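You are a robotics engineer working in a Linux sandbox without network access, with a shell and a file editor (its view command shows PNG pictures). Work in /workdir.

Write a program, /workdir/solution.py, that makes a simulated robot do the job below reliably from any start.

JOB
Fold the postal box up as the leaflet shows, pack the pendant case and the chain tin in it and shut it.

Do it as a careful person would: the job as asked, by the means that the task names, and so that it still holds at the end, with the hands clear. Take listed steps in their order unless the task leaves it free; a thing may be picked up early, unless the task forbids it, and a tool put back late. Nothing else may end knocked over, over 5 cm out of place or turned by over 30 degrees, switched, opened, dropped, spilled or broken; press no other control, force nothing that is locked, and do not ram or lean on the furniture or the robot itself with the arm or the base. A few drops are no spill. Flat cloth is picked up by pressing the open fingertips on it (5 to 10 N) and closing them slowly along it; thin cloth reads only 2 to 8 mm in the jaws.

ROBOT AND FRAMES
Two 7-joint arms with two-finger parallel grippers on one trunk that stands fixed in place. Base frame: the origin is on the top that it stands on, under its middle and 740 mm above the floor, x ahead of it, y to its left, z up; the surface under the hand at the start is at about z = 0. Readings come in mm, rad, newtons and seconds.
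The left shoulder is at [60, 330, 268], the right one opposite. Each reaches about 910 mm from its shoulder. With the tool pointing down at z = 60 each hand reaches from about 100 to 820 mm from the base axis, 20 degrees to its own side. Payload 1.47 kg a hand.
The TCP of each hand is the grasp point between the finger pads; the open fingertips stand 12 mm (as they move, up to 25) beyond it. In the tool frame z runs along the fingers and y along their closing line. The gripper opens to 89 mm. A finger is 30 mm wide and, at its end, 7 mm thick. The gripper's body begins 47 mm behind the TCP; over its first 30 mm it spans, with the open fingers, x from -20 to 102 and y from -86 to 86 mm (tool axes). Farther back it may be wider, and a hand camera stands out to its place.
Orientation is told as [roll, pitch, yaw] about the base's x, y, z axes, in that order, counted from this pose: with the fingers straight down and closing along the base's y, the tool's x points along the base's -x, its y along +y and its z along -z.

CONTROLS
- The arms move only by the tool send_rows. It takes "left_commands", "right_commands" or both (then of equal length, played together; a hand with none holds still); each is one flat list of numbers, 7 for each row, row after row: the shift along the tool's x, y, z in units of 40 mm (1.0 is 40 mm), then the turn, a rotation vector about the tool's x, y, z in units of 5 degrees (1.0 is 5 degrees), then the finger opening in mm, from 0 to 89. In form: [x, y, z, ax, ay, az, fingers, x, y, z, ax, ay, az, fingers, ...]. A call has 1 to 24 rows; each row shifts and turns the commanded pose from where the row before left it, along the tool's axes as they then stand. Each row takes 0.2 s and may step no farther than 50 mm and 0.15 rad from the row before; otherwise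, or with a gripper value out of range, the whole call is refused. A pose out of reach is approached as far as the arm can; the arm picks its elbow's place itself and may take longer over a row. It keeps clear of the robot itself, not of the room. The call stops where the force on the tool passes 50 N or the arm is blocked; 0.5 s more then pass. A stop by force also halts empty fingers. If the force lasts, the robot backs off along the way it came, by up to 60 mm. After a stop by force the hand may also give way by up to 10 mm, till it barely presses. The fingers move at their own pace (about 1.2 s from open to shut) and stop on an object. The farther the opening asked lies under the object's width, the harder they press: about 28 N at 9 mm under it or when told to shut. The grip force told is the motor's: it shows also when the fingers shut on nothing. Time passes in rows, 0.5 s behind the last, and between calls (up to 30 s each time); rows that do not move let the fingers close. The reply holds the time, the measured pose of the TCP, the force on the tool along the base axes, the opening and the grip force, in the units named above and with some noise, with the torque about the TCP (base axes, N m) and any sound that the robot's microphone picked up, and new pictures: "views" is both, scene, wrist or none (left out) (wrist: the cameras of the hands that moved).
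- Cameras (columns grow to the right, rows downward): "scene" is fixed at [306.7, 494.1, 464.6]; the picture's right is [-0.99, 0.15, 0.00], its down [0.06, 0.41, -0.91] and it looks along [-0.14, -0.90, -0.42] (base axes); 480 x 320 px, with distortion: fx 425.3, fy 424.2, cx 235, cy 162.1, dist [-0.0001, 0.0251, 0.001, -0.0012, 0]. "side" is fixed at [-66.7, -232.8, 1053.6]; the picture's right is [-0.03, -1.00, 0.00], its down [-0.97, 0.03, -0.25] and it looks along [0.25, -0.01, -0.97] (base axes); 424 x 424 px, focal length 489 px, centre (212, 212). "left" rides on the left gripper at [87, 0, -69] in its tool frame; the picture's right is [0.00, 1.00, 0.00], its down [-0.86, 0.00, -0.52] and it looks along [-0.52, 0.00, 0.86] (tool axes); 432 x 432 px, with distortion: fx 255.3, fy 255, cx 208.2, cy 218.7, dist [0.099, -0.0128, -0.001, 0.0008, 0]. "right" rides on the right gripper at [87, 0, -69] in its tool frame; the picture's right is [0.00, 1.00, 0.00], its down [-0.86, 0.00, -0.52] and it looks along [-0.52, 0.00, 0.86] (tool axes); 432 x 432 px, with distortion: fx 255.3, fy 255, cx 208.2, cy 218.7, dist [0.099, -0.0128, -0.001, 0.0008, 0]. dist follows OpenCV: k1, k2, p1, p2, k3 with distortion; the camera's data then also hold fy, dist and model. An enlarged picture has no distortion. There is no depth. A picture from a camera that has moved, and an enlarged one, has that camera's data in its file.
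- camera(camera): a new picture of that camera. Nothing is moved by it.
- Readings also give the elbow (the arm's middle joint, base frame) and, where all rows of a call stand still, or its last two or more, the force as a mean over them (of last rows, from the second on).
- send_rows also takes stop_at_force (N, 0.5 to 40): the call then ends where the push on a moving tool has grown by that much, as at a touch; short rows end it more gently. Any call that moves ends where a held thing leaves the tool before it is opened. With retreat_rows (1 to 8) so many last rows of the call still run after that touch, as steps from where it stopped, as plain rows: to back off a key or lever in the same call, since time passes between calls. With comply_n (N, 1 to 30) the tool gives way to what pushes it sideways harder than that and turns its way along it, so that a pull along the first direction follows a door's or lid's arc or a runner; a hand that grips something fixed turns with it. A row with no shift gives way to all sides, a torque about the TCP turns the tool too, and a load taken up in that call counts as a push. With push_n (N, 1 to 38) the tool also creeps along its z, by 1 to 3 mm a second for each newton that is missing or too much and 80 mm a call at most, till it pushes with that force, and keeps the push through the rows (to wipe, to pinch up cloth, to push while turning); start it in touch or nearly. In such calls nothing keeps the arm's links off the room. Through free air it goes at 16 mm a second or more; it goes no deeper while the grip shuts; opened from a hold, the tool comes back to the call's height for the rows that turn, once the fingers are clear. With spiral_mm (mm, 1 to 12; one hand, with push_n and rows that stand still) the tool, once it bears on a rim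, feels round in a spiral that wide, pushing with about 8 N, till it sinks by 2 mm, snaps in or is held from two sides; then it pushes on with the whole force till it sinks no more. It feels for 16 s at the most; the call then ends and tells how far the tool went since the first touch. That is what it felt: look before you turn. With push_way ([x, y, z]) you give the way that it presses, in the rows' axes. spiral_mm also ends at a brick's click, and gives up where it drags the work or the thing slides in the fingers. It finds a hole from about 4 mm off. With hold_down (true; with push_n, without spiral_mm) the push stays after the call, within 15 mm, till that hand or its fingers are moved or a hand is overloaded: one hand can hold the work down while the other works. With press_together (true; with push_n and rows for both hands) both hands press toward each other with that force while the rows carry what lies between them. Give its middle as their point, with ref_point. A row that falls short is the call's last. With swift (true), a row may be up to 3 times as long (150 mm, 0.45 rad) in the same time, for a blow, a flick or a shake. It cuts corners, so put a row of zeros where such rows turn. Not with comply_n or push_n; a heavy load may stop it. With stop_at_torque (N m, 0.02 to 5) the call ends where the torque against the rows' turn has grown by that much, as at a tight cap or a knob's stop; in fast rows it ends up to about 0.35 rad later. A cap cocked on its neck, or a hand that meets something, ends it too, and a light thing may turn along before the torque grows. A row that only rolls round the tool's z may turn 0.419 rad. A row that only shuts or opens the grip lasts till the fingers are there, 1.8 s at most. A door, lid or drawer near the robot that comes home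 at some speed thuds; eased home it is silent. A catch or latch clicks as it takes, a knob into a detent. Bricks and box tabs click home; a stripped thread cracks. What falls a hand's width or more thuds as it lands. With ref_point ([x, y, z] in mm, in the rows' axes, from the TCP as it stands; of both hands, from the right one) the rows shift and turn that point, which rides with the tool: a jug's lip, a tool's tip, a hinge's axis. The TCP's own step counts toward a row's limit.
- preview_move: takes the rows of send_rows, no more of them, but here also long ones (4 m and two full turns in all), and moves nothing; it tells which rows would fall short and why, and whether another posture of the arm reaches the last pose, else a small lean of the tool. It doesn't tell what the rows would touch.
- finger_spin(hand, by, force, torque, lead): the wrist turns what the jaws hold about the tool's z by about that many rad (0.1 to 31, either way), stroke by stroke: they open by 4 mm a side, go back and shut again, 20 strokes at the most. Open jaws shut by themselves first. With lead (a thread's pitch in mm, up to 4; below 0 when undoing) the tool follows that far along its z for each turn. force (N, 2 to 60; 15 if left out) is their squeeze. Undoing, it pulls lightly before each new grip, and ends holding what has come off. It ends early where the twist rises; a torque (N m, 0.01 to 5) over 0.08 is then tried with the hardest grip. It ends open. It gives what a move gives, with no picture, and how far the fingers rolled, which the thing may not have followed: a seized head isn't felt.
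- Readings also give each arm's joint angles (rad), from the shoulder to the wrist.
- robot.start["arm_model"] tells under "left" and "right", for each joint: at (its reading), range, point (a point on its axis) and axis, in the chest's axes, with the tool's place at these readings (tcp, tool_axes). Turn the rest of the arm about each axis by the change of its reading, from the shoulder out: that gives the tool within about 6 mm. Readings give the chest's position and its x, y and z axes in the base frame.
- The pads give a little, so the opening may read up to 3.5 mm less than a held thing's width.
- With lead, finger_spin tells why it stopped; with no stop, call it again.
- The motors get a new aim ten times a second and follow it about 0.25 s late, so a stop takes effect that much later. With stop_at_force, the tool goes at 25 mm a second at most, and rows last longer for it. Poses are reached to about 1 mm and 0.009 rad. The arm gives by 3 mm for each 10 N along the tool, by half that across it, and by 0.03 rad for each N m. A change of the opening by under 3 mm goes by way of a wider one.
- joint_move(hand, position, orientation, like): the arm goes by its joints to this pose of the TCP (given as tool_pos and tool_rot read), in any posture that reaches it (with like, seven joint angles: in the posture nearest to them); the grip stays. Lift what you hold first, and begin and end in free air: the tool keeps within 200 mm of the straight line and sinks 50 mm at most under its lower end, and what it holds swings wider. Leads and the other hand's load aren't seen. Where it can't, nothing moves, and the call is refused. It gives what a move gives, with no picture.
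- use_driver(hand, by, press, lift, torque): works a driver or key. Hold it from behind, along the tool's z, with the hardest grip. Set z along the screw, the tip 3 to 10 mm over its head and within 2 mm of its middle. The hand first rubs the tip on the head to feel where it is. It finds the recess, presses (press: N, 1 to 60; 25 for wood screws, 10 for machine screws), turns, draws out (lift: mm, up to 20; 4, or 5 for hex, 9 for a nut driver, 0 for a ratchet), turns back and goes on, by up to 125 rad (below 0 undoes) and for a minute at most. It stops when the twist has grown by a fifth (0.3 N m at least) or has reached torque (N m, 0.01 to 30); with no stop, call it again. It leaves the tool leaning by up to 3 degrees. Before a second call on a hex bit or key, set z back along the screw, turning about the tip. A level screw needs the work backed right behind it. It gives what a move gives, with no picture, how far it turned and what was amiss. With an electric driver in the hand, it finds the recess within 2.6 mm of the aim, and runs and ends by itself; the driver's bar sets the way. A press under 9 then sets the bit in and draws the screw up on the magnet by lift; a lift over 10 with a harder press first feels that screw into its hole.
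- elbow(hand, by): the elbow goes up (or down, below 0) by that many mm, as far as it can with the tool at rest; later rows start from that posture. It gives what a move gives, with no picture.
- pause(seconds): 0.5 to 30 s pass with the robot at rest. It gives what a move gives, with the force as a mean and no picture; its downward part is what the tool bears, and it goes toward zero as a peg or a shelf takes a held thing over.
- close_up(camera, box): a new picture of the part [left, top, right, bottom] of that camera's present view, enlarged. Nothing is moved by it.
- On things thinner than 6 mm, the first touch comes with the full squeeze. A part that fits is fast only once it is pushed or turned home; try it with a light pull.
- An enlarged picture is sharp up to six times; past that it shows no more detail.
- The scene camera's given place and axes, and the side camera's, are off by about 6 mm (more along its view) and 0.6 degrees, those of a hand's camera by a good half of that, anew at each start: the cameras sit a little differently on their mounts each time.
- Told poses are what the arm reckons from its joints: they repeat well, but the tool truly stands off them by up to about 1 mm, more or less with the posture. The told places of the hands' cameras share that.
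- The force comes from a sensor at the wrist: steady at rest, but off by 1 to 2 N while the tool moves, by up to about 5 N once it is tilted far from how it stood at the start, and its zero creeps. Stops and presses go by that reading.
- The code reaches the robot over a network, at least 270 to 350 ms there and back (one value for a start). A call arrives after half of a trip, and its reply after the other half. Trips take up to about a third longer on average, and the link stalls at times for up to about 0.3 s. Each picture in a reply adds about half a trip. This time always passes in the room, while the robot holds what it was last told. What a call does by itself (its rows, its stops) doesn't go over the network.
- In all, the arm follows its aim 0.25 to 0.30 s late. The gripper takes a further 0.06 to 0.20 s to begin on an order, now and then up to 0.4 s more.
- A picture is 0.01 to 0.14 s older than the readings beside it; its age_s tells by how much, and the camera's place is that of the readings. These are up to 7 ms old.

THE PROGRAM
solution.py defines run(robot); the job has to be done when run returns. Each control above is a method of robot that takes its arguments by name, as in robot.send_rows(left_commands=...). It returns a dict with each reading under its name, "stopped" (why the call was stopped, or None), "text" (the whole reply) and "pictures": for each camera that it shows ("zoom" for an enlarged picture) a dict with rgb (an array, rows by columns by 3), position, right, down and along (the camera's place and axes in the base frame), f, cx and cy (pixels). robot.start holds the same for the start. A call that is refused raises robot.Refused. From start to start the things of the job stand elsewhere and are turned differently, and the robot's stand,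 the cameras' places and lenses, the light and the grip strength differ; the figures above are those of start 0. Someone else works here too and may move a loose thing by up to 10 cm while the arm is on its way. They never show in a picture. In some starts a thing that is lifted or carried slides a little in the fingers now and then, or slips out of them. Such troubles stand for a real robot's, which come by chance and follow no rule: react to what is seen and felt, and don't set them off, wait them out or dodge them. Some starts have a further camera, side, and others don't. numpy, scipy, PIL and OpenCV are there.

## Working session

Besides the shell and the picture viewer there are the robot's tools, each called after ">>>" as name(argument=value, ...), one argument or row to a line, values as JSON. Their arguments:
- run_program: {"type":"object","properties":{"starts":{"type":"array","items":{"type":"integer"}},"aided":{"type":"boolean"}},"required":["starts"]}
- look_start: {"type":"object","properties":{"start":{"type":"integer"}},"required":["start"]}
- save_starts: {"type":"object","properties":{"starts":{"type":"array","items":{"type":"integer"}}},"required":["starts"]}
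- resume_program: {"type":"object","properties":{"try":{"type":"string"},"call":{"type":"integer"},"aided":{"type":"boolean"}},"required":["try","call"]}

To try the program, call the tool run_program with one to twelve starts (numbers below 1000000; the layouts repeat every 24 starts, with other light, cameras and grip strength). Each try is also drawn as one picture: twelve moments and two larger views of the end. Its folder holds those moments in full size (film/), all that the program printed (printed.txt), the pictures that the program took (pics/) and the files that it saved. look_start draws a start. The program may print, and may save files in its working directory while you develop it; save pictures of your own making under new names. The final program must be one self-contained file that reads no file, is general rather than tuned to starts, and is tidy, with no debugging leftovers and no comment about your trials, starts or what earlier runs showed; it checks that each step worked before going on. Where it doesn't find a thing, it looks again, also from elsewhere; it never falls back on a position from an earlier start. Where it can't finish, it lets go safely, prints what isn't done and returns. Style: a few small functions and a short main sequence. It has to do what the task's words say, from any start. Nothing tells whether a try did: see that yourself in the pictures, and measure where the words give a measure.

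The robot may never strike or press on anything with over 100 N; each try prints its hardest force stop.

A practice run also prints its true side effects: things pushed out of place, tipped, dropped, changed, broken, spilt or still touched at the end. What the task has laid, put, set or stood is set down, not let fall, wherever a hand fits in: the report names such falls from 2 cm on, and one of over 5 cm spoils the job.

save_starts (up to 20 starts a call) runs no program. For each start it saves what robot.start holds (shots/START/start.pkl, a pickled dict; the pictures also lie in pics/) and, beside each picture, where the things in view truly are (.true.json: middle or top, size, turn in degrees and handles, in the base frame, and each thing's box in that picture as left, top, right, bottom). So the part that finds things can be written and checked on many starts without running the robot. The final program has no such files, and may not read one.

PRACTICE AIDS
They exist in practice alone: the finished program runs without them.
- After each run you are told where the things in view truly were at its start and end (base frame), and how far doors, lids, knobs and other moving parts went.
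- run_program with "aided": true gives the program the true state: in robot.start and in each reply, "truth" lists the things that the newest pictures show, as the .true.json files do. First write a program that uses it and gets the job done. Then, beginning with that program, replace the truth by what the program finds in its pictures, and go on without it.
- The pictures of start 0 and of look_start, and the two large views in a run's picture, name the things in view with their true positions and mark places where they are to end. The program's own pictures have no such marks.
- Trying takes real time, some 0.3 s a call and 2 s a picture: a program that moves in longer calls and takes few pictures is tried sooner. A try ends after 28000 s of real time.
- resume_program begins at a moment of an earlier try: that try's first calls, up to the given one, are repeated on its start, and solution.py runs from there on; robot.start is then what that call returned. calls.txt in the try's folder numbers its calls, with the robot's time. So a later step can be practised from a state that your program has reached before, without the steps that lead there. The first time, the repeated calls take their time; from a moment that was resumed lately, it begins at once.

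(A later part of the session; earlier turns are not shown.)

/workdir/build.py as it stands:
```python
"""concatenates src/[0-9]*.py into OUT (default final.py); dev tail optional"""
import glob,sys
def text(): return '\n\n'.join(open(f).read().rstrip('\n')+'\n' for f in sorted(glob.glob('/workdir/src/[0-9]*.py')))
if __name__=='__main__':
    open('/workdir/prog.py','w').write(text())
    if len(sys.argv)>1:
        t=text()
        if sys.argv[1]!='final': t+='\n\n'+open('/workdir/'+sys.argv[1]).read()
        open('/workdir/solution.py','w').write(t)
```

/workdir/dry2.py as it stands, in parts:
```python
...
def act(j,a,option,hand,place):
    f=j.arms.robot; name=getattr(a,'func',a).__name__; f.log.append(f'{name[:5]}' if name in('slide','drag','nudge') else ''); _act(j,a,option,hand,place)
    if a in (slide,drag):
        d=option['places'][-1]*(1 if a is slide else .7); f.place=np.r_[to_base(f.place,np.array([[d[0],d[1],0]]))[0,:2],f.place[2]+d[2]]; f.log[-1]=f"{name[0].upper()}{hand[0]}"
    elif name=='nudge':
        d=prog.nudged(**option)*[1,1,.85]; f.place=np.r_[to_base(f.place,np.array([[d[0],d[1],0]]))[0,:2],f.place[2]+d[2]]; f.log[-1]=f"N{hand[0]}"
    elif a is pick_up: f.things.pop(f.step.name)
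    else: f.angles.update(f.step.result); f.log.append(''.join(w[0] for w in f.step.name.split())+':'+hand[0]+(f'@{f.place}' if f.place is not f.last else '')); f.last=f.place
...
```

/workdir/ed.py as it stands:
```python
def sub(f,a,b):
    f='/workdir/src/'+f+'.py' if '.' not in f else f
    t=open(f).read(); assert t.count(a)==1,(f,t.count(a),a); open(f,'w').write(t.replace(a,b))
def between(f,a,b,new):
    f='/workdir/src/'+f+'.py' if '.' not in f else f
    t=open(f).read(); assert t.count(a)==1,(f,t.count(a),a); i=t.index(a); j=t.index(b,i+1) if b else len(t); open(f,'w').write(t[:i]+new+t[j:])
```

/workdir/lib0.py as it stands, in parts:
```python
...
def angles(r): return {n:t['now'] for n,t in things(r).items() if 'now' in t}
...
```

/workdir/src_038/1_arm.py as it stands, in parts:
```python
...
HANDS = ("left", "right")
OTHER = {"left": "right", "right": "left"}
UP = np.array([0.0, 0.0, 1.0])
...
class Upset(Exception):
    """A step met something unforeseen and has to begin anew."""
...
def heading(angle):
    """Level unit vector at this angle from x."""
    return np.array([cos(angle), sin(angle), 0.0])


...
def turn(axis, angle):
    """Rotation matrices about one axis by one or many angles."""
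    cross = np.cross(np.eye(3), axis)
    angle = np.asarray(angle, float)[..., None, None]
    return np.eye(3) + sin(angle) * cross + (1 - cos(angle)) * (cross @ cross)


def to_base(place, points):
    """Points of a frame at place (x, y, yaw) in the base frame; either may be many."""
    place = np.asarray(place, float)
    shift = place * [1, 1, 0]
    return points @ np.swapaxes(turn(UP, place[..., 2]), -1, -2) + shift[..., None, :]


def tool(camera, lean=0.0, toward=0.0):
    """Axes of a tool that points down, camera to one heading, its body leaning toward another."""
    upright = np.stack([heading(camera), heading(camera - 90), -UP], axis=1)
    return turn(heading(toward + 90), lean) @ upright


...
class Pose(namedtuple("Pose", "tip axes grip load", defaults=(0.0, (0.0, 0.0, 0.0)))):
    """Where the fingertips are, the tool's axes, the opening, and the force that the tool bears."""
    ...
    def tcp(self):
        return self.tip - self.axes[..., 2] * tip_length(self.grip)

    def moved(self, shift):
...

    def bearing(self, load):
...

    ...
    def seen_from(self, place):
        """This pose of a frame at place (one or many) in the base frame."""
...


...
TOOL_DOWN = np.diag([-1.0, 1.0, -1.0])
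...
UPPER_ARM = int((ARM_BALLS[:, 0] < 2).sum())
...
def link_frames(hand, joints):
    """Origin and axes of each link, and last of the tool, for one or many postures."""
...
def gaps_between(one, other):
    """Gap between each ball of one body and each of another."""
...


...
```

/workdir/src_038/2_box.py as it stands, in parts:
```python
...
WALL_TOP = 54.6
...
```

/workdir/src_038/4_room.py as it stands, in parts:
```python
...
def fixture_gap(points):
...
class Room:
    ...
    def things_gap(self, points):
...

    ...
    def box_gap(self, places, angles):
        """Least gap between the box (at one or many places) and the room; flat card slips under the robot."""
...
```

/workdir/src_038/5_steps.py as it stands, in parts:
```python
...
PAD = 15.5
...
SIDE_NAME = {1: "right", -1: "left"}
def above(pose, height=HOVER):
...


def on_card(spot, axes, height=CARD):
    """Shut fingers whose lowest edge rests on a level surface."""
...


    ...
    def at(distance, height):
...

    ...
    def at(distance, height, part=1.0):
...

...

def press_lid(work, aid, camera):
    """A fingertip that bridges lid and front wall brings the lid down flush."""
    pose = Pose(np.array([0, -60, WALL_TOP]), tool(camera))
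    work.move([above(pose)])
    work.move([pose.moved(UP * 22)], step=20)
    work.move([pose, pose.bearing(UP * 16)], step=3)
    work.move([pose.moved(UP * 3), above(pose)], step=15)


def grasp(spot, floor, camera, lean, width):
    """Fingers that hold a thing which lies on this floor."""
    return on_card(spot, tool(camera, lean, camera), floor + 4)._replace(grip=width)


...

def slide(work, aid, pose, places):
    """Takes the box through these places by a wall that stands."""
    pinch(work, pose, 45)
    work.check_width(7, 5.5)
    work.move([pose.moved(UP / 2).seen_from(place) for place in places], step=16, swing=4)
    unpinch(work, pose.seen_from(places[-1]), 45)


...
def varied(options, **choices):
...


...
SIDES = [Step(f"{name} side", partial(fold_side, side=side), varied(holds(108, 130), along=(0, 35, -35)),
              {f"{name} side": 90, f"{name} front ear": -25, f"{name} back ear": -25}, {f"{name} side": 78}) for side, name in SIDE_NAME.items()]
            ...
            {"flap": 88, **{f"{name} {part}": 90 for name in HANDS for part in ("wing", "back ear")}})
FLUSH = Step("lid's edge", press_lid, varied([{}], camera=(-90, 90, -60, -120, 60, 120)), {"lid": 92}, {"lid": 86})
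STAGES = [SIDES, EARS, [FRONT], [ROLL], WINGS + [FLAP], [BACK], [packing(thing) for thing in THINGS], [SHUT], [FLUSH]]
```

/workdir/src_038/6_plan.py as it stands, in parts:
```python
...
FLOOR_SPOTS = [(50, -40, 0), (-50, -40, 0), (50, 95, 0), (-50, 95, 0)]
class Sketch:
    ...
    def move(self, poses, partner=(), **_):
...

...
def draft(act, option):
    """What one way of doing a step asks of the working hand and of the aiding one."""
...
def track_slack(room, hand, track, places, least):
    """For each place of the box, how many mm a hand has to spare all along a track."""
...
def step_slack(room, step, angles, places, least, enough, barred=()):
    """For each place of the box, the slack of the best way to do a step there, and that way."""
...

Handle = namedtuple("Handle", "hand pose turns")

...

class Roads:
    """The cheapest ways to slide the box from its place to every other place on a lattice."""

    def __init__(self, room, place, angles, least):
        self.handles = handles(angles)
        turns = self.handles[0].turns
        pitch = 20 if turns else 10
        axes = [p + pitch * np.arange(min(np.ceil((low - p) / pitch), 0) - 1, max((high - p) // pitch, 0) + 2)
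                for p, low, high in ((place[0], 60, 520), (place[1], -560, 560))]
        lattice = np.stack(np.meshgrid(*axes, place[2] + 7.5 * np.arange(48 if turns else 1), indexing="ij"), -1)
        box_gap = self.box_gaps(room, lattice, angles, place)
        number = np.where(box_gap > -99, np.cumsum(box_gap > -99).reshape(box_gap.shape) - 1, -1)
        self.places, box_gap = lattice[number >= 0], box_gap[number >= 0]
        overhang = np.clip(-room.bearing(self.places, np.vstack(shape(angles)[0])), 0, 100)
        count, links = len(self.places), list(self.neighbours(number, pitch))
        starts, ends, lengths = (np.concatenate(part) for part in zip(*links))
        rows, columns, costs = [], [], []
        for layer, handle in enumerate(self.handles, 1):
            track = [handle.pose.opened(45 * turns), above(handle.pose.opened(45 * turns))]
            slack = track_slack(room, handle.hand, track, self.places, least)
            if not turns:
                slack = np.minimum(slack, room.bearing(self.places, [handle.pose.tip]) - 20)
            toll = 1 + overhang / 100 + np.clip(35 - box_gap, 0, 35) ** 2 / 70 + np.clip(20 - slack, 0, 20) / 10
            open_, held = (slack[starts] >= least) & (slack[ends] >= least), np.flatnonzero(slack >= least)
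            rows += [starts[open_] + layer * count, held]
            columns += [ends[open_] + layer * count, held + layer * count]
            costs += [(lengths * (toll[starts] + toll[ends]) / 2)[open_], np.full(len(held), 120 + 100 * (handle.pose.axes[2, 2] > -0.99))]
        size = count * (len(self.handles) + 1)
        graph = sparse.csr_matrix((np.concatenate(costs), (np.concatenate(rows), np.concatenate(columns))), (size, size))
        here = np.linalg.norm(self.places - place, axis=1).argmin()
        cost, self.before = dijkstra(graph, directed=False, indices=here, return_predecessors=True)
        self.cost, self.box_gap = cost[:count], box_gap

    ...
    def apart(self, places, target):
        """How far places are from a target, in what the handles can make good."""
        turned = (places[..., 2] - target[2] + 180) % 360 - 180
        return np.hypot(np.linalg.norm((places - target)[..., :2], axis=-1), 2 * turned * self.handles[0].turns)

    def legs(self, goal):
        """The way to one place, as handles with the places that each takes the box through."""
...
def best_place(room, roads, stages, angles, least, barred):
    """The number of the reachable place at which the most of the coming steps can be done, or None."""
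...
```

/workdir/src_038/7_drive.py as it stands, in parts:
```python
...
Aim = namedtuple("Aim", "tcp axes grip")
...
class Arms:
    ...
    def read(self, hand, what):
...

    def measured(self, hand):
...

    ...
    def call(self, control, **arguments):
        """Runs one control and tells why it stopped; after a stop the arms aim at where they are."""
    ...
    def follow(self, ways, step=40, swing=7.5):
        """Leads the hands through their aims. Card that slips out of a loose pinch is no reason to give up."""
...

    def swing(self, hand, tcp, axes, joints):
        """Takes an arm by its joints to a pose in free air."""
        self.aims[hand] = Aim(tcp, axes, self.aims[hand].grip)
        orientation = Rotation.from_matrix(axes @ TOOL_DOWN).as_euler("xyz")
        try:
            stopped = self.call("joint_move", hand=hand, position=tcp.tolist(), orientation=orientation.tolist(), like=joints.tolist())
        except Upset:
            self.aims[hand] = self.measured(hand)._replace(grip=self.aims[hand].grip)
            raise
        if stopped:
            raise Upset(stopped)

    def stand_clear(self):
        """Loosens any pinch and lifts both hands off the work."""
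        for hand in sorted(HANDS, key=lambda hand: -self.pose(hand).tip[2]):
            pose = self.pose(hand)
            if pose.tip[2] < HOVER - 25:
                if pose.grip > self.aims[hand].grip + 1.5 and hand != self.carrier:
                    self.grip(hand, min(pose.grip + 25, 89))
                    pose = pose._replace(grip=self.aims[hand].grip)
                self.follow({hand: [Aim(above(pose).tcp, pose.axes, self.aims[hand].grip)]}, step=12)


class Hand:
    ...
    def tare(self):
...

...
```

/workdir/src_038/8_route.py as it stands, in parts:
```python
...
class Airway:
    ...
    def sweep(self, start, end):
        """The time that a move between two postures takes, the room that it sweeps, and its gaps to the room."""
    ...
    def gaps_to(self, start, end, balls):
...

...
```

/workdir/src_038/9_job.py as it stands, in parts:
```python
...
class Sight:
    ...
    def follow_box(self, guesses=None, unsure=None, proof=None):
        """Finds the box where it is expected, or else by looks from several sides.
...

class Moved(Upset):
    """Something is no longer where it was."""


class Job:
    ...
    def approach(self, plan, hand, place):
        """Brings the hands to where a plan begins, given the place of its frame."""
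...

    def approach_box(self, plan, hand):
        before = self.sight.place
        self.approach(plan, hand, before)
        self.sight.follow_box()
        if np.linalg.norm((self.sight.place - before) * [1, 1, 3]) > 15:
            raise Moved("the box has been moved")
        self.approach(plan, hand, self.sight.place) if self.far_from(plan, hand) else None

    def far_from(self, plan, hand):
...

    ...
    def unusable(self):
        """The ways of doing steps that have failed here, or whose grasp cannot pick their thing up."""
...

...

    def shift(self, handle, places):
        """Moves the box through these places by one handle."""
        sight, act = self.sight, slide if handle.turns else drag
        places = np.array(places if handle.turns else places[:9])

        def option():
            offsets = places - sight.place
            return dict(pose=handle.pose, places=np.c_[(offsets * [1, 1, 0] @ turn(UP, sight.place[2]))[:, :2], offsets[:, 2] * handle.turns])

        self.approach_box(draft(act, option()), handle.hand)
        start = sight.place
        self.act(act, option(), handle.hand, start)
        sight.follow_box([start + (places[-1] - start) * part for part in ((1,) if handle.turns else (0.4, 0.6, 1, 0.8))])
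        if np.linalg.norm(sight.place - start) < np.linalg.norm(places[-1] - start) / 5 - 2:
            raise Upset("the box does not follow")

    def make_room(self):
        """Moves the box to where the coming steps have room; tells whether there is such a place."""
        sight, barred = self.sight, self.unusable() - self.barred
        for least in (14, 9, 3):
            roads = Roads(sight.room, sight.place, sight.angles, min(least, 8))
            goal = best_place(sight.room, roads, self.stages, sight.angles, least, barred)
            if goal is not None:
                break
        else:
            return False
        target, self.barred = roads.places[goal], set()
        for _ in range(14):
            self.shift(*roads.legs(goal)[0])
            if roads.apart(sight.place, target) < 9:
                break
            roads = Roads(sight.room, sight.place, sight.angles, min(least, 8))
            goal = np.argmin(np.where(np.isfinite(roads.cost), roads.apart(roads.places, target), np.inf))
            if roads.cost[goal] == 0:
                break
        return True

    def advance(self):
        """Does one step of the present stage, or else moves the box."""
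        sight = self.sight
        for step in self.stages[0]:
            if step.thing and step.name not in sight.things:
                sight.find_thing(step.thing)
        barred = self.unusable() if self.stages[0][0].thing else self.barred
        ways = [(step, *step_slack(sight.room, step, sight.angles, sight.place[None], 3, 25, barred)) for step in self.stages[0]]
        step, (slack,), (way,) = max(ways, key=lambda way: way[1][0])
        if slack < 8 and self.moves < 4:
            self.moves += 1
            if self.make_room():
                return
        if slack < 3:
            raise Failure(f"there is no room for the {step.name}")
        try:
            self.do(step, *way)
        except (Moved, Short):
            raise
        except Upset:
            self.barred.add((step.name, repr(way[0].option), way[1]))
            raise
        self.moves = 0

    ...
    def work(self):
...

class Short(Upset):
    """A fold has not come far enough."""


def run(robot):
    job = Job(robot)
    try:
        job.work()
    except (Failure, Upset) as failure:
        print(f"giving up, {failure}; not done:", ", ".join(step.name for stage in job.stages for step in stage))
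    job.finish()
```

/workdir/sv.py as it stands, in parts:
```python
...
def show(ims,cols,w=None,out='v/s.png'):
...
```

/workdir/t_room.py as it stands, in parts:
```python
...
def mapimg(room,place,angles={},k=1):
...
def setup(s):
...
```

```bash
cd /workdir; cat t_map.py; cat t_plan.py; cat dry2.py; cat sv.py
```

```text
import pickle,sys,glob
from prog import *
from sv import show
def load(folder):
    out=[]; f=open(folder+'/looks.pkl','rb')
    while True:
        try: out.append(pickle.load(f))
        except EOFError: return out
def views_of(l,mounts=np.zeros(12)):
    return [View(c,{**p,'rgb':cv2.imdecode(p['png'],1)},t,mounts.reshape(2,6)[HANDS.index(c)]) for c,p,t in l['raw']]
def pics(l): return [cv2.imdecode(p['png'],1) for c,p,t in l['raw']]
def room_of(folder):
    r=Room.__new__(Room); r.__dict__.update(pickle.load(open(folder+'/room.pkl','rb'))); return r
def room_pic(r):
    im=np.zeros(GRID.shape[:2]+(3,),np.uint8); im[r.support>0]=(40,140,60); im[r.fixed[0][1]<0]=(230,200,0); im[r.fixed[1][1]<0]=(220,40,40); im[r.loose[0][1]<0]=(160,110,50); im[fixture_gap(GRID)<0]=255
    for x in range(-400,760,100): im[int((x+400)/4),::4]=128
    for y in range(-900,900,100): im[::4,int((y+900)/4)]=128
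    return np.ascontiguousarray(im[::-1,::-1])
if __name__=='__main__':
    folder=glob.glob('runs/'+sys.argv[1])[0]; L=load(folder)
    show(pics(L[0])+[room_pic(room_of(folder))],4,330)
from t_room import *
np.set_printoptions(precision=0,suppress=True)
def simulate(s,verbose=True):
    log,tr,V,p0,place,d,b,room=setup(s); angles={}; out=[]; ims=[mapimg(room,place)]; T=time.time()
    stages=[list(SIDES),list(EARS),[FRONT],[ROLL],WINGS+[FLAP],[BACK],[SHUT],[FLUSH]]; shifts=0
    while stages:
        if not stages[0]: stages.pop(0); continue
        res=[step_slack(room,st,angles,place[None],8,25) for st in stages[0]]; k=int(np.argmax([r[0][0] for r in res]))
        lo=8
        if res[k][0][0]<8:
            for least in (14,9,3):
                t=time.time(); roads=Roads(room,place,angles,min(least,8)); t1=time.time()
                goal=best_place(room,roads,stages,angles,least,())
                if goal is not None: break
            if goal is None or shifts>12:
                if res[k][0][0]<3: out.append('STUCK '+str([x.name for x in stages[0]])); break
            else:
                legs=roads.legs(goal); place=roads.places[goal]; shifts+=1
                out.append(f"\n   {'shift' if legs[0][0].turns else 'drag'}{[(l[0].hand[0],len(l[1])) for l in legs]}->{place} m{least} c{roads.cost[goal]:.0f} ({t1-t:.0f}+{time.time()-t1:.0f}s)")
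                ims.append(mapimg(room,place,angles))
                if least>=8: continue
                res=[step_slack(room,st,angles,place[None],3,25) for st in stages[0]]; k=int(np.argmax([r[0][0] for r in res]))
        st=stages[0].pop(k); plan,h=res[k][1][0]; angles={**angles,**st.result}
        out.append(f"{''.join(w[0] for w in st.name.split()) if ' ' in st.name else st.name}:{h[0]}{res[k][0][0]:.0f}")
    print(s,round(time.time()-T),'s',*out,flush=True); return ims
if __name__=='__main__':
    from multiprocessing import Pool
    with Pool(2) as p: R=p.map(simulate,list(map(int,sys.argv[1:])),1)
    n=max(map(len,R)); ims=[]
    for r in R: ims+=[i[20:230,60:390] for i in r]+[r[0][20:230,60:390]*0]*(n-len(r))
    show(ims,n,250)
"""dev: whole program on a kinematic stand-in with drawn pictures. usage: dry2.py LAYOUT..."""
import sys,io,time,traceback,contextlib
from t_room import *
import prog
np.set_printoptions(precision=0,suppress=True)
class Fake:
    class Refused(Exception): pass
    def __init__(s,n):
        log=survey(n); s.start=log[0]; s.old=[(k,p) for k,p,r in pics(log[1:]) if k in HANDS]; T=tru(log)
        s.col={c:table_colour([p for k,p in s.old if k==c]) for c in HANDS}
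        s.place=boxpose(T); s.angles={}; s.r=dict(s.start); s.t=0; s.n=0; s.worst=[]; s.job=None; s.ctx=''
        b=T['order board']; s.board=np.r_[b['centre'][:2],b['yaw']]; s.things={t.name:np.r_[T[t.name]['centre'][:2],b['yaw']] for t in THINGS}
        s.p={h:[np.array(s.r[h+'_tool_pos']),Rotation.from_euler('xyz',s.r[h+'_tool_rot']).as_matrix()@TOOL_DOWN,s.r[h+'_opening'],np.array(s.r[h+'_joint angles'])] for h in HANDS}
    def out(s):
        r=dict(stopped=None,t=s.t); s.n+=1
        for h,(p,R,g,q) in s.p.items():
            r.update({h+'_tool_pos':p,h+'_tool_rot':Rotation.from_matrix(R@TOOL_DOWN).as_euler('xyz'),h+'_opening':g,h+'_force':np.zeros(3),h+'_joint angles':q})
        return r
    def chk(s,kind):
        B={h:body(h,s.p[h][3],s.p[h][2]) for h in HANDS}; g=gaps_between(*B.values()).min(); s.worst.append((g,'arms',kind,s.ctx))
        if s.job.sight.room and 'case' not in s.ctx and 'tin' not in s.ctx:
            for h in HANDS: s.worst.append((s.job.sight.room.arm_gap(h,B[h]),'room',kind,s.ctx))
        if kind=='jm':
            box=to_base(s.place,box_points(s.angles))
            for h in HANDS: s.worst.append((gaps_between(B[h],(box,np.zeros(len(box)))).min(),'box',kind,s.ctx))
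    def send_rows(s,left_commands=None,right_commands=None,**kw):
        rows={h:np.reshape(c,(-1,7)) for h,c in(('left',left_commands),('right',right_commands)) if c}
        n={len(c) for c in rows.values()}; assert len(n)==1; n=n.pop(); s.t+=.2*n+.9
        for i in range(n):
            for h,c in rows.items():
                w=c[i]; p,R,g,q=s.p[h]; assert n<=24 and np.linalg.norm(w[:3])*40<=50 and np.radians(np.linalg.norm(w[3:6])*5)<=.15 and 0<=w[6]<=89
                p,R=p+R@w[:3]*40,R@Rotation.from_rotvec(np.radians(w[3:6]*5)).as_matrix(); g=max(w[6],50) if s.job.arms.carrier==h else w[6]
                q,sp=solve(h,Pose(p+R[:,2]*tip_length(g),R,g)); s.worst.append((sp*250,'reach','rows',s.ctx)); s.p[h]=[p,R,g,q]
            s.chk('rows')
        return s.out()
    def joint_move(s,hand,position,orientation,like):
        q0=s.p[hand][3]; s.t+=1.7+1.05*abs(like-q0).max()
        for q in np.linspace(q0,like,25): s.p[hand][3]=q; s.chk('jm')
        s.p[hand][:2]=np.array(position),Rotation.from_euler('xyz',orientation).as_matrix()@TOOL_DOWN
        return s.out()
    def pause(s,seconds): s.t+=seconds; return s.out()
    def camera(s,camera):
        s.t+=.6; s.n+=1
        for i,(k,p) in enumerate(s.old):
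            if k==camera: return dict(pictures={k:s.old.pop(i)[1]})
        p,R=s.p[camera][:2]; c=s.col[camera]
        pic=dict(position=p+R@[87,0,-69],right=R[:,1],down=R@unit(np.array([-.86,0,-.52])),along=R@unit(np.array([-.52,0,.86])),f=255,cx=216,cy=216)
        colour=lambda r,b,l:tuple(float(x) for x in np.minimum(np.exp(np.array([c[0]+r,0,c[1]+b])+np.log(90)+l),255))
        im=np.zeros((432,432,3),np.uint8); im[:]=colour(0,0,0); A=np.stack([pic[k] for k in('right','down','along')],1)
        def poly(P,col):
            L=(P-pic['position'])@A; cv2.fillPoly(im,[np.round((L[:,:2]/np.maximum(L[:,2:],10)*255+216)*16).astype(np.int32)],col,cv2.LINE_AA,4)
        poly(to_base(s.board,BOARD),colour(.32,-.19,.3))
        for P in shape(s.angles)[0]: poly(to_base(s.place,P),colour(.2,-.04,.7))
        for t in THINGS:
            if t.name in s.things: poly(to_base(s.things[t.name],t.outline*1.06+UP*t.level),colour(.14,.12,-.4) if t.slot>0 else colour(.16,.03,.8))
        return dict(pictures={camera:dict(pic,rgb=im)})
prog.compliance=lambda h,q:np.zeros((3,3)); Hand.press=lambda s,l:np.zeros(3); Hand.check_width=Hand.check_support=lambda s,*a:None; Hand.feel=lambda s,f=Hand.feel:(f(s)[0],np.array([0,0,3.]))
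_act,_do=Job.act,Job.do
def act(j,a,option,hand,place):
    f=j.arms.robot; name=getattr(a,'func',a).__name__; f.log.append(f'{name[:5]}' if name in('slide','drag','nudge') else ''); _act(j,a,option,hand,place)
    if a in (slide,drag):
        d=option['places'][-1]*(1 if a is slide else .7); f.place=np.r_[to_base(f.place,np.array([[d[0],d[1],0]]))[0,:2],f.place[2]+d[2]]; f.log[-1]=f"{name[0].upper()}{hand[0]}"
    elif name=='nudge':
        d=prog.nudged(**option)*[1,1,.85]; f.place=np.r_[to_base(f.place,np.array([[d[0],d[1],0]]))[0,:2],f.place[2]+d[2]]; f.log[-1]=f"N{hand[0]}"
    elif a is pick_up: f.things.pop(f.step.name)
    else: f.angles.update(f.step.result); f.log.append(''.join(w[0] for w in f.step.name.split())+':'+hand[0]+(f'@{f.place}' if f.place is not f.last else '')); f.last=f.place
def do(j,step,*a): j.arms.robot.step=step; j.arms.robot.ctx=step.name; _do(j,step,*a); j.arms.robot.ctx='after '+step.name.split()[0]
Job.act,Job.do=act,do
_init=Job.__init__
def init(j,robot): _init(j,robot); robot.job=j
Job.__init__=init
def one(n):
    f=Fake(n); f.log=[]; f.last=None; t=time.time(); o=io.StringIO()
    with contextlib.redirect_stdout(o):
        try: prog.run(f)
        except Exception: print(traceback.format_exc()[-900:])
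    w={}
    for g,*k in sorted(f.worst,key=lambda x:x[0]):
        if g<6: w.setdefault((k[0],k[1]),(round(g),k[2]))
    txt=list(dict.fromkeys(l[:110] for l in o.getvalue().splitlines())) if 'Traceback' not in o.getvalue() else o.getvalue().splitlines()
    return f"{n}: cpu {time.time()-t:.0f} sim {f.t:.0f} calls {f.n} "+' '.join(x for x in f.log if x and ('-v' in sys.argv or ':' not in x)).replace('  ',' ')+(f'\n   tight {w}' if w else '')+''.join('\n   '+l for l in txt)
if __name__=='__main__':
    from multiprocessing import Pool
    with Pool(2) as P:
        for o in P.imap(one,[int(a) for a in sys.argv[1:] if a[0]!='-']): print(o,flush=True)
import pickle,glob,numpy as np,cv2
def survey(s):
    f=sorted(glob.glob(f'/workdir/runs/*_start{s}/survey.pkl'))[-1]
    return pickle.load(open(f,'rb'))
def pics(log): return [(k,p,r) for r in log for k,p in r['pictures'].items()]
def show(ims,cols,w=None,out='v/s.png'):
    if w: ims=[cv2.resize(i,(w,int(i.shape[0]*w/i.shape[1])),interpolation=cv2.INTER_AREA) for i in ims]
    H=max(i.shape[0] for i in ims); W=max(i.shape[1] for i in ims)
    S=np.zeros((H*-(-len(ims)//cols),W*cols,3),np.uint8)
    for k,i in enumerate(ims): S[k//cols*H:k//cols*H+i.shape[0],k%cols*W:k%cols*W+i.shape[1]]=i if i.ndim==3 else i[...,None]
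    cv2.imwrite('/workdir/'+out,S[...,::-1])
```

```bash
cd /workdir; cat t_room.py; cat > t_v.py <<'EOF'
from t_room import *
ims=[]
for s in (12,21,20):
    log,tr,V,p0,place,d,b,room=setup(s); print(s,place,b)
    ims.append(mapimg(room,place)[20:230,60:390])
    P=log[0]['pictures']; ims.append(P['side']['rgb'] if 'side' in P else P['scene']['rgb']); ims.append(P['scene']['rgb'])
show(ims,3,480)
EOF
OMP_NUM_THREADS=1 python3 t_v.py
```

```text
from t_see import *
import time,sys
def wrist(log,tr):
    ps=[(k,p) for k,p,r in pics(log) if k in HANDS]; col={c:table_colour([p for k,p in ps if k==c]) for c in HANDS}
    return [View(k,p,col[k],tr.mount(k)) for k,p in ps]
def tru(log):
    T={}
    for r in log:
        for t in r.get('truth',[]): T[t['name']]=t
    return T
def boxpose(T):
    K={'postal box':(0,0),'postal box left side':(-86.5,0),'postal box right side':(86.5,0),'postal box back wall':(0,71.6),'postal box front wall':(0,-71.6),'postal box lid':(0,122.6),'postal box lid flap':(0,255.7)}
    a=np.array([K[n] for n in K if n in T]); w=np.array([T[n].get('pivot',T[n].get('centre'))[:2] for n in K if n in T])
    a0,w0=a-a.mean(0),w-w.mean(0); y=np.degrees(np.arctan2((a0[:,0]*w0[:,1]-a0[:,1]*w0[:,0]).sum(),(a0*w0).sum()))
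    return np.r_[w.mean(0)-turn(UP,y)[:2,:2]@a.mean(0),y]
def mapimg(room,place,angles={},k=1):
    im=np.zeros(GRID.shape[:2]+(3,),np.uint8); im[room.support>0]=(60,130,80)
    for (h,d),c in zip(room.loose[:1]+room.fixed,((170,90,20),(230,220,0),(120,120,220),(200,200,220))): im[d<0]=c
    im[footprint(shape(angles)[0],place)]=(240,200,130); im[fixture_gap(GRID)<0]=(90,90,90)
    return im[::-1,::-1].copy()
def setup(s):
    log=survey(s); tr=Tracker(); V=wrist(log,tr)
    p0=search_box(V,{},range(-180,180,5)); p,_,d=tr.fit(V[2:],p0,{},learn=True); b=search_board(V)
    return log,tr,V,p0,p,d,b,Room(V,footprint(shape({})[0],p),b)
if __name__=='__main__':
    ims=[]
    for s in map(int,sys.argv[1:]):
        t0=time.time(); log,tr,V,p0,p,d,b,room=setup(s); T=tru(log); tp=boxpose(T); tb=T['order board']
        print(s,'coarse',p0-tp,'fit',p-tp,round(d,2),'board',b[:2]-tb['centre'][:2],(b[2]-tb['yaw']+90)%180-90,'m',tr.mounts.round(1),round(time.time()-t0,1))
        ims.append(mapimg(room,p))
    show(ims,4,380)
12 [134.3  173.18 -98.37] [ 196. -160.  105.]
21 [ 68.35 165.85 -71.  ] [ 204. -120.  165.]
20 [  96.58 -183.81   88.86] [128. 152.   9.]
```

View /workdir/v/s.png

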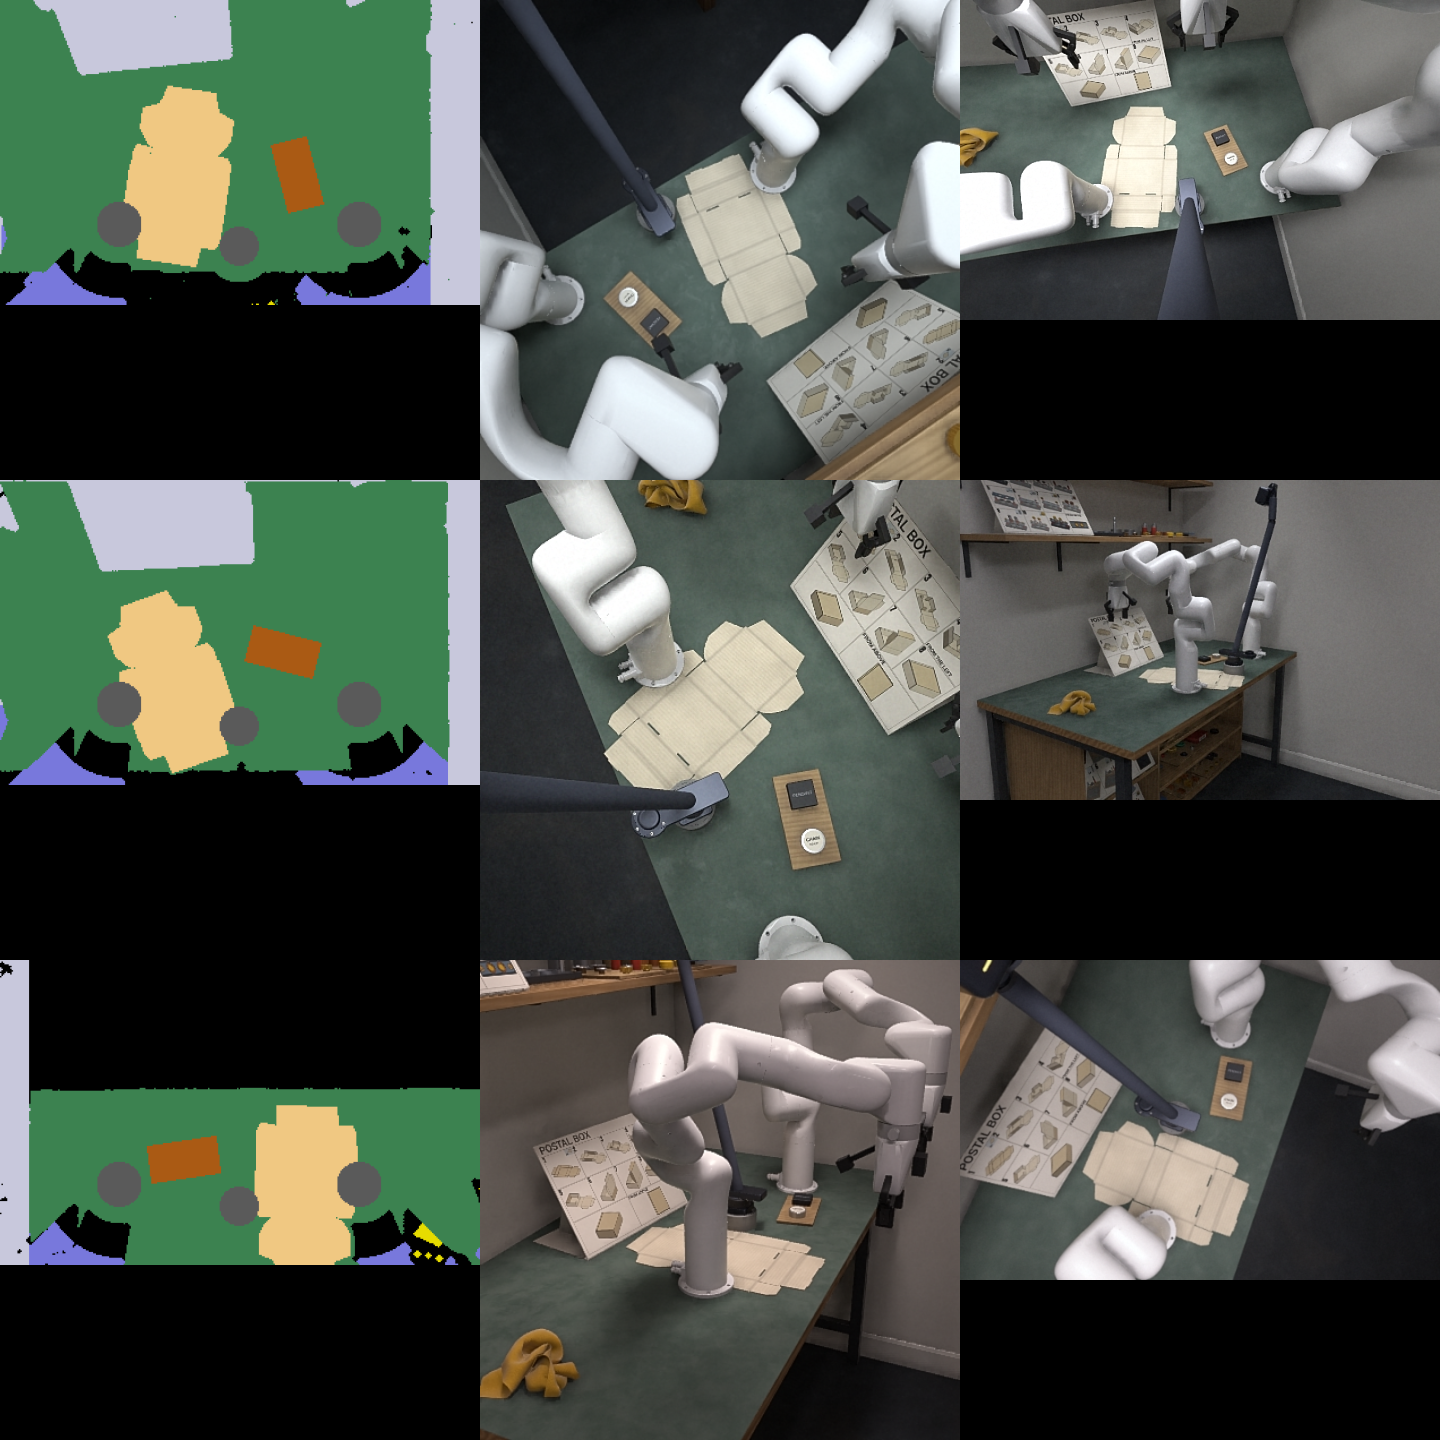

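```bash
cd /workdir; cat > t_n.py <<'EOF'
from t_room import *
np.set_printoptions(precision=0,suppress=True)
PUSH=((125,202,-87),(83,-155,155),(136,-90,198))
def nudges(room,place):
    for angle,(x,y,pivot),side in product((15,30,45,60,75,90),PUSH,(1,-1)):
        turns=np.linspace(0,angle*side*np.sign(y),angle//5+1)
        centre=to_base(place,np.array([[0,pivot,0]]))[0]
        places=to_base(np.c_[np.tile(centre[:2],(len(turns),1)),place[2]+turns],np.array([[0,-pivot,0]]))[:,0]+np.outer(place[2]+turns,UP)
        bg=room.box_gap(places,{}).min(); br=room.bearing(places,FLOOR_SPOTS).min()
        best=max((track_slack(room,h,[p,above(p)],places,-99).min(),h,c) for h in HANDS for c in (0,180) for p in [Pose(np.array([side*(x+PAD+4),y,0]),tool(c))])
        if bg>5 and br>5 and best[0]>5: yield (x*side,y,turns[-1],round(bg),round(best[0]),best[1:]),places[-1]
def one(s):
    log,tr,V,p0,place,d,b,room=setup(s); out=[f'== {s} {place}']
    for info,pl in [('none',place)]+list(nudges(room,place)):
        t=time.time(); r=None
        for least in (14,9,3):
            if least!=9: roads=Roads(room,pl,{},min(least,8))
            goal=best_place(room,roads,[SIDES],{},least,())
            if goal is not None: r=(least,roads.places[goal],round(roads.cost[goal]),[round(step_slack(room,st,{},roads.places[goal][None],3,25)[0][0]) for st in SIDES]); break
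        out.append(f'{info} {pl} -> {r} {time.time()-t:.0f}s')
    return '\n'.join(out).replace('np.float64','').replace('array','')
if __name__=='__main__':
    from multiprocessing import Pool
    with Pool(2) as p:
        for o in p.imap(one,list(map(int,sys.argv[1:]))): print(o,flush=True)
EOF
OMP_NUM_THREADS=1 OPENBLAS_NUM_THREADS=1 timeout 570 python3 t_n.py 12 21 20
```

```text
== 12 [134. 173. -98.]
none [134. 173. -98.] -> None 16s
(125, 202, (15.0), 55, 50, ('right', 180)) [135. 196. -83.] -> (14, ([175., 146., -83.]), 315, [27, -99]) 4s
(-125, 202, (-15.0), 34, 52, ('right', 180)) [ 128.  151. -113.] -> (14, ([ 198.,  101., -113.]), 449, [-17, 21]) 7s
(125, 202, (30.0), 54, 50, ('right', 180)) [129. 218. -68.] -> (14, ([169., 128., -68.]), 355, [26, -99]) 5s
(125, 202, (45.0), 54, 50, ('right', 180)) [118. 238. -53.] -> (14, ([178., 108., -53.]), 398, [26, -99]) 5s
(125, 202, (60.0), 54, 22, ('left', 180)) [102. 254. -38.] -> (14, ([202., 164., -38.]), 411, [23, -99]) 7s
(125, 202, (75.0), 54, 14, ('left', 180)) [ 83. 266. -23.] -> (14, ([243., 116., -23.]), 564, [37, 22]) 6s
== 21 [ 68. 166. -71.]
none [ 68. 166. -71.] -> (14, ([218., 456., -71.]), 1291, [-99, 22]) 6s
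(125, 202, (15.0), 62, 70, ('right', 180)) [ 58. 186. -56.] -> (9, ([248., 426., -56.]), 1394, [-99, 14]) 5s
(125, 202, (30.0), 62, 46, ('right', 0)) [ 43. 203. -41.] -> (14, ([163., 173., -41.]), 474, [14, -99]) 4s
== 20 [  97. -184.   89.]
none [  97. -184.   89.] -> (14, ([ 267., -104.,   89.]), 925, [31, 16]) 11s
```

```bash
cd /workdir; cat ed.py; cat > e1.py <<'EOF'
from ed import *
sub('5_steps','''def slide(work, aid, pose, places):''','''def nudge(work, aid, pose, places):
    """A fingertip on the table pushes an edge of the flat blank round."""
    clear = pose.moved(np.sign(pose.tip[0]) * heading(0) * 10)
    work.move([above(clear)])
    work.move([clear.moved(UP * 10)], step=25)
    work.tare()
    work.move([clear.bearing(UP * 4)], step=4)
    work.move([pose.seen_from(place).bearing(UP * 3) for place in places], step=8)
    work.move([clear.moved(UP * 2).seen_from(places[-1]), above(clear.seen_from(places[-1]))], step=15)


def slide(work, aid, pose, places):''')
between('5_steps','def press_lid(','def grasp(','''def press_lid(work, aid, camera, lean, along):
    """A fingertip that bridges lid and front wall brings the lid down flush."""
    pose = on_card((along, -60), tool(camera, lean), WALL_TOP)
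    work.move([above(pose)])
    work.move([pose.moved(UP * 22)], step=20)
    work.move([pose, pose.bearing(UP * 16)], step=3)
    work.move([pose.moved(UP * 3), above(pose)], step=15)


''')
sub('5_steps','''varied([{}], camera=(-90, 90, -60, -120, 60, 120))''','''varied([{}], lean=(0, 15, -15, 30, -30), along=(0, 35, -35), camera=(-90, 90))''')

between('6_plan','Handle = namedtuple','class Roads','''Handle = namedtuple("Handle", "act hand pose")
# A push across the flat blank at the edge point (x, y) turns it about the point (0, pivot).
EDGE_PUSHES = (125, 202, -87), (83, -155, 155)


def handles(angles):
    """The ways to move the open box: by a pinch on a wall that stands, or else by a fingertip pressed on the blank."""
    spots = [((86.5 * side, 0, 30), 90) for side, name in SIDE_NAME.items() if 70 < angles.get(f"{name} side", 0) < 110]
    if min(angles.get("front wall", 0), angles.get("inner wall", 0)) > 80:
        spots.append(((0, -68.2, 28), 0))
    poses = [Pose(np.array(spot), tool(camera + flip, lean, camera + flip))
             for (spot, camera), flip, lean in product(spots, (0, 180), (0, 18, -18))]
    if poses:
        return [Handle(slide, hand, pose) for pose, hand in product(poses, HANDS)]
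    spots = (0, 0), (0, 190), (0, -115), (65, 0), (-65, 0)
    poses = [on_card(spot, tool(camera, lean, camera)) for spot, camera, lean in product(spots, (0, 90, 180, 270), (0, 22))]
    return [Handle(drag, hand, pose) for pose, hand in product(poses, HANDS)]


def turnings(room, place):
    """The turns of the flat blank that there is room for, as handles with the places that each takes it through."""
    for angle, (x, y, pivot), side in product((15, 30, 45, 60), EDGE_PUSHES, (1, -1)):
        centre = to_base(place, np.array([[0, pivot, 0]]))[0]
        yaws = place[2] + np.sign(side * y) * np.arange(0, angle + 1, 5)
        places = np.array([centre - pivot * heading(yaw + 90) + UP * yaw for yaw in yaws])
        ways = [Handle(nudge, hand, Pose(np.array([side * (x + PAD), y, 0]), tool(camera))) for hand, camera in product(HANDS, (0, 180))]
        slacks = [track_slack(room, way.hand, [way.pose, above(way.pose)], places, 0).min() for way in ways]
        if min(max(slacks), room.box_gap(places, {}).min(), room.bearing(places, FLOOR_SPOTS).min()) > 12:
            yield ways[np.argmax(slacks)], places


''')
sub('6_plan','''        turns = self.handles[0].turns
''','''        self.turns = turns = self.handles[0].act is slide
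''')
sub('6_plan','''2 * turned * self.handles[0].turns)''','''2 * turned * self.turns)''')

between('9_job','    def shift(','    def advance(','''    def shift(self, handle, places):
        """Moves the box through these places by one handle."""
        sight = self.sight
        places = np.array(places[:9] if handle.act is drag else places)

        def option():
            offsets = (places - sight.place) @ turn(UP, sight.place[2])
            return dict(pose=handle.pose, places=offsets * [1, 1, handle.act is not drag])

        self.approach_box(draft(handle.act, option()), handle.hand)
        start = sight.place
        self.act(handle.act, option(), handle.hand, start)
        sight.follow_box([start + (places[-1] - start) * part for part in ((1,) if handle.act is slide else (0.4, 0.6, 1, 0.8))])
        if np.linalg.norm(sight.place - start) < np.linalg.norm(places[-1] - start) / 5 - 2:
            raise Upset("the box does not follow")

    def destination(self, start):
        """The best place for the coming steps that the box can be slid to from a start, or None."""
        sight, barred, roads = self.sight, self.unusable() - self.barred, {}
        for least, toll in (14, 0), (9, 200), (3, 600):
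            leeway = min(least, 8)
            roads[leeway] = roads.get(leeway) or Roads(sight.room, start, sight.angles, leeway)
            goal = best_place(sight.room, roads[leeway], self.stages, sight.angles, least, barred)
            if goal is not None:
                return Destination(roads[leeway].cost[goal] + toll, roads[leeway], goal, leeway)
        return None

    def turn_blank(self, cost):
        """Turns the flat blank if that gives a cheaper way on than this; tells whether it did."""
        best = None
        for handle, places in turnings(self.sight.room, self.sight.place):
            toll = 300 + 5 * abs(places[-1, 2] - places[0, 2])
            after = self.destination(places[-1]) if toll + 300 < cost else None
            if after and toll + after.cost < cost:
                best, cost = (handle, places), toll + after.cost
        if best:
            self.shift(*best)
        return best is not None

    def make_room(self):
        """Moves the box toward where the coming steps have room; tells whether there is such a place."""
        sight = self.sight
        found = self.destination(sight.place)
        if not any(sight.angles.values()) and self.turn_blank(found.cost if found else np.inf):
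            return True
        if found is None:
            return False
        _, roads, goal, leeway = found
        target, self.barred = roads.places[goal], set()
        for _ in range(14):
            self.shift(*roads.legs(goal)[0])
            if roads.apart(sight.place, target) < 9:
                break
            roads = Roads(sight.room, sight.place, sight.angles, leeway)
            goal = np.argmin(np.where(np.isfinite(roads.cost), roads.apart(roads.places, target), np.inf))
            if roads.cost[goal] == 0:
                break
        return True

''')
sub('9_job','''class Moved(Upset):
    """Something is no longer where it was."""
''','''Destination = namedtuple("Destination", "cost roads goal leeway")


class Moved(Upset):
    """Something is no longer where it was."""


class Short(Upset):
    """A fold has not come far enough."""
''')
sub('9_job','''class Short(Upset):
    """A fold has not come far enough."""


def run(''','''def run(''')
sub('9_job','''        if slack < 8 and self.moves < 4:''','''        if slack < 8 and self.moves < 6 and sight.angles.get("lid", 0) < 45:''')
sub('9_job','''        self.approach(plan, hand, self.sight.place) if self.far_from(plan, hand) else None
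''','''        if self.far_from(plan, hand):
            self.approach(plan, hand, self.sight.place)
''')
between('7_drive','    def swing(','    def stand_clear','''    def swing(self, hand, tcp, axes, joints):
        """Takes an arm by its joints to a pose in free air; if the robot will not, by rows along the same way."""
        goal, orientation = Aim(tcp, axes, self.aims[hand].grip), Rotation.from_matrix(axes @ TOOL_DOWN).as_euler("xyz")
        try:
            stopped = self.call("joint_move", hand=hand, position=tcp.tolist(), orientation=orientation.tolist(), like=joints.tolist())
        except Upset:
            way = zip(*link_frames(hand, np.linspace(self.read(hand, "joint angles"), joints, 10)[1:-1])[-1])
            self.follow({hand: [Aim(*frame, goal.grip) for frame in way] + [goal]}, step=25)
            stopped = np.linalg.norm(self.measured(hand).tcp - tcp) > 8 and "the arm falls short"
        if stopped:
            raise Upset(stopped)
        self.aims[hand] = goal

''')
EOF
python3 e1.py && python3 build.py && sed -i 's/d=prog.nudged(\*\*option)\*\[1,1,.85\]/d=option["places"][-1]*[1,1,.85]/' dry2.py && OMP_NUM_THREADS=1 OPENBLAS_NUM_THREADS=1 timeout 570 python3 dry2.py -v 12 21
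```

```text
def sub(f,a,b):
    f='/workdir/src/'+f+'.py' if '.' not in f else f
    t=open(f).read(); assert t.count(a)==1,(f,t.count(a),a); open(f,'w').write(t.replace(a,b))
def between(f,a,b,new):
    f='/workdir/src/'+f+'.py' if '.' not in f else f
    t=open(f).read(); assert t.count(a)==1,(f,t.count(a),a); i=t.index(a); j=t.index(b,i+1) if b else len(t); open(f,'w').write(t[:i]+new+t[j:])
12: cpu 125 sim 787 calls 424 Nr rs:r@[133. 197. -85.] Sr ls:r@[294. 79. 95.] lbe:l lfe:l rbe:r Sl rfe:r@[255. 339. 372.] fw:r iw:r Sl f:r@[135. 199. 582.] rw:r lw:l Sr bw:l@[315. 139. 725.] ct:l pc:l l:l le:l
   tight {('room', 'jm'): (-5, 'right front ear')}
21: cpu 129 sim 1001 calls 545 Nr Dr Dr rs:r@[ 70. 160. -45.] Sr Sr ls:r@[230. 161. 89.] lfe:r Sr rfe:r@[229. 341. 359.] rbe:l Sr lbe:r@[229. 201. 449.] Sr fw:r@[ 87. 160. 464.] Sl iw:l@[266. 401. 547.] f:r Sl Sr rw:r@[128. 161. 997.] lw:l Sr bw:l@[ 188. 161. 1064.] pc:r ct:r Sr l:l@[ 307. 141. 1086.] le:l
   tight {('room', 'jm'): (-34, 'after front'), ('reach', 'rows'): (6, 'flap')}
```

```bash
cd /workdir; cat > t_d4.py <<'EOF'
import dry2,sys
from dry2 import *
_route=prog.route
def route(airways,accepted):
    moves,cost=_route(airways,accepted); at={h:0 for h in HANDS}
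    for h,n in moves:
        a=airways[h]; sw=a.sweep(at[h],n); o=airways[OTHER[h]].sweep(at[OTHER[h]],at[OTHER[h]]); g2=a.gaps_to(at[h],n,o.balls)
        if min(sw.gaps.min(),g2.min())<3:
            k=sw.gaps.argmin(); c,r=sw.balls[0][k],sw.balls[1]
            tg=a.room.things_gap(c)-r; fg=fixture_gap(c)-r; tg[:UPPER_ARM]=fg[:UPPER_ARM]=99; bg=gaps_between((c,r),a.box).min(1)
            print('TIGHT',h,at[h],'->',n,'cost',round(cost),'gaps',sw.gaps,'arm',g2.min().round(),'things',tg.min().round(),tg.argmin(),c[tg.argmin()],'fix',fg.min().round(),fg.argmin(),c[fg.argmin()],'box',bg.min().round(),np.degrees(a.postures[at[h]]),np.degrees(a.postures[n]),'moves',moves,file=sys.stderr,flush=True)
        at[h]=n
    return moves,cost
prog.route=route
if __name__=='__main__':
    from multiprocessing import Pool
    with Pool(2) as P:
        for o in P.imap(one,[int(a) for a in sys.argv[1:] if a[0]!='-']): print(o,flush=True)
EOF
OMP_NUM_THREADS=1 OPENBLAS_NUM_THREADS=1 timeout 570 python3 t_d4.py -v 21 20 12 2>&1 | cut -c1-420
```

```text
TIGHT left 4 -> 7 cost 128 gaps [100. 100. 100.  96.  85.  69.  56.  48.  36.  28.  19.  12.   8.   4.
   0.  -4.  -4.  -4.   0.  12.  29.  48.  61.  65.  72.  81.  95.] arm 44.0 things -4.0 35 [409. 322. 355.] fix 99.0 0 [ 51. 269. 263.] box 184.0 [ 60. -43.   0. 145.  -0.  78.  27.] [-30. -43.  -0. 145.   0.  78.  27.] moves (('right', 16), ('left', 4), ('left', 7), ('right', 1))
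TIGHT left 3 -> 5 cost 235 gaps [ 43.  35.  20.   7. -16. -35. -21.   4.  15.  29.  39.  45.  52.  62.
  76.  88.  96.] arm 61.0 things 99.0 0 [  5. 358. 263.] fix -35.0 35 [-41.  16. 295.] box 143.0 [134. -30.   0. 141. -18.  99. -30.] [ 79. -45.   0. 147.  -0.  78.  93.] moves (('left', 3), ('right', 8), ('left', 5), ('left', 1))
TIGHT right 13 -> 1 cost 131 gaps [20. 28. 32. 40. 48. 40. 29. 19. 10.  3. -2. -4. -4. -1.  3.  9. 17. 22.
 18. 15. 14. 14. 14. 14. 18. 22. 27. 34. 38.] arm 26.0 things 60.0 30 [427.  -4. 388.] fix 99.0 0 [ 102. -376.  263.] box 345.0 [ 30. -43.   0. 145.   0.  78. 138.] [ 62.  56.   0.  49.   6.  69. 138.] moves (('left', 1), ('right', 13), ('right', 1))
21: cpu 124 sim 1001 calls 545 Nr Dr Dr rs:r@[ 70. 160. -45.] Sr Sr ls:r@[230. 161. 89.] lfe:r Sr rfe:r@[229. 341. 359.] rbe:l Sr lbe:r@[229. 201. 449.] Sr fw:r@[ 87. 160. 464.] Sl iw:l@[266. 401. 547.] f:r Sl Sr rw:r@[128. 161. 997.] lw:l Sr bw:l@[ 188. 161. 1064.] pc:r ct:r Sr l:l@[ 307. 141. 1086.] le:l
   tight {('room', 'jm'): (-34, 'after front'), ('reach', 'rows'): (6, 'flap')}
20: cpu 22 sim 62 calls 37 Dl Dr
   giving up, there is no room for the right side; not done: right side, left side, right front ear, right back e
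12: cpu 119 sim 787 calls 424 Nr rs:r@[133. 197. -85.] Sr ls:r@[294. 79. 95.] lbe:l lfe:l rbe:r Sl rfe:r@[255. 339. 372.] fw:r iw:r Sl f:r@[135. 199. 582.] rw:r lw:l Sr bw:l@[315. 139. 725.] ct:l pc:l l:l le:l
   tight {('room', 'jm'): (-5, 'right front ear')}
```

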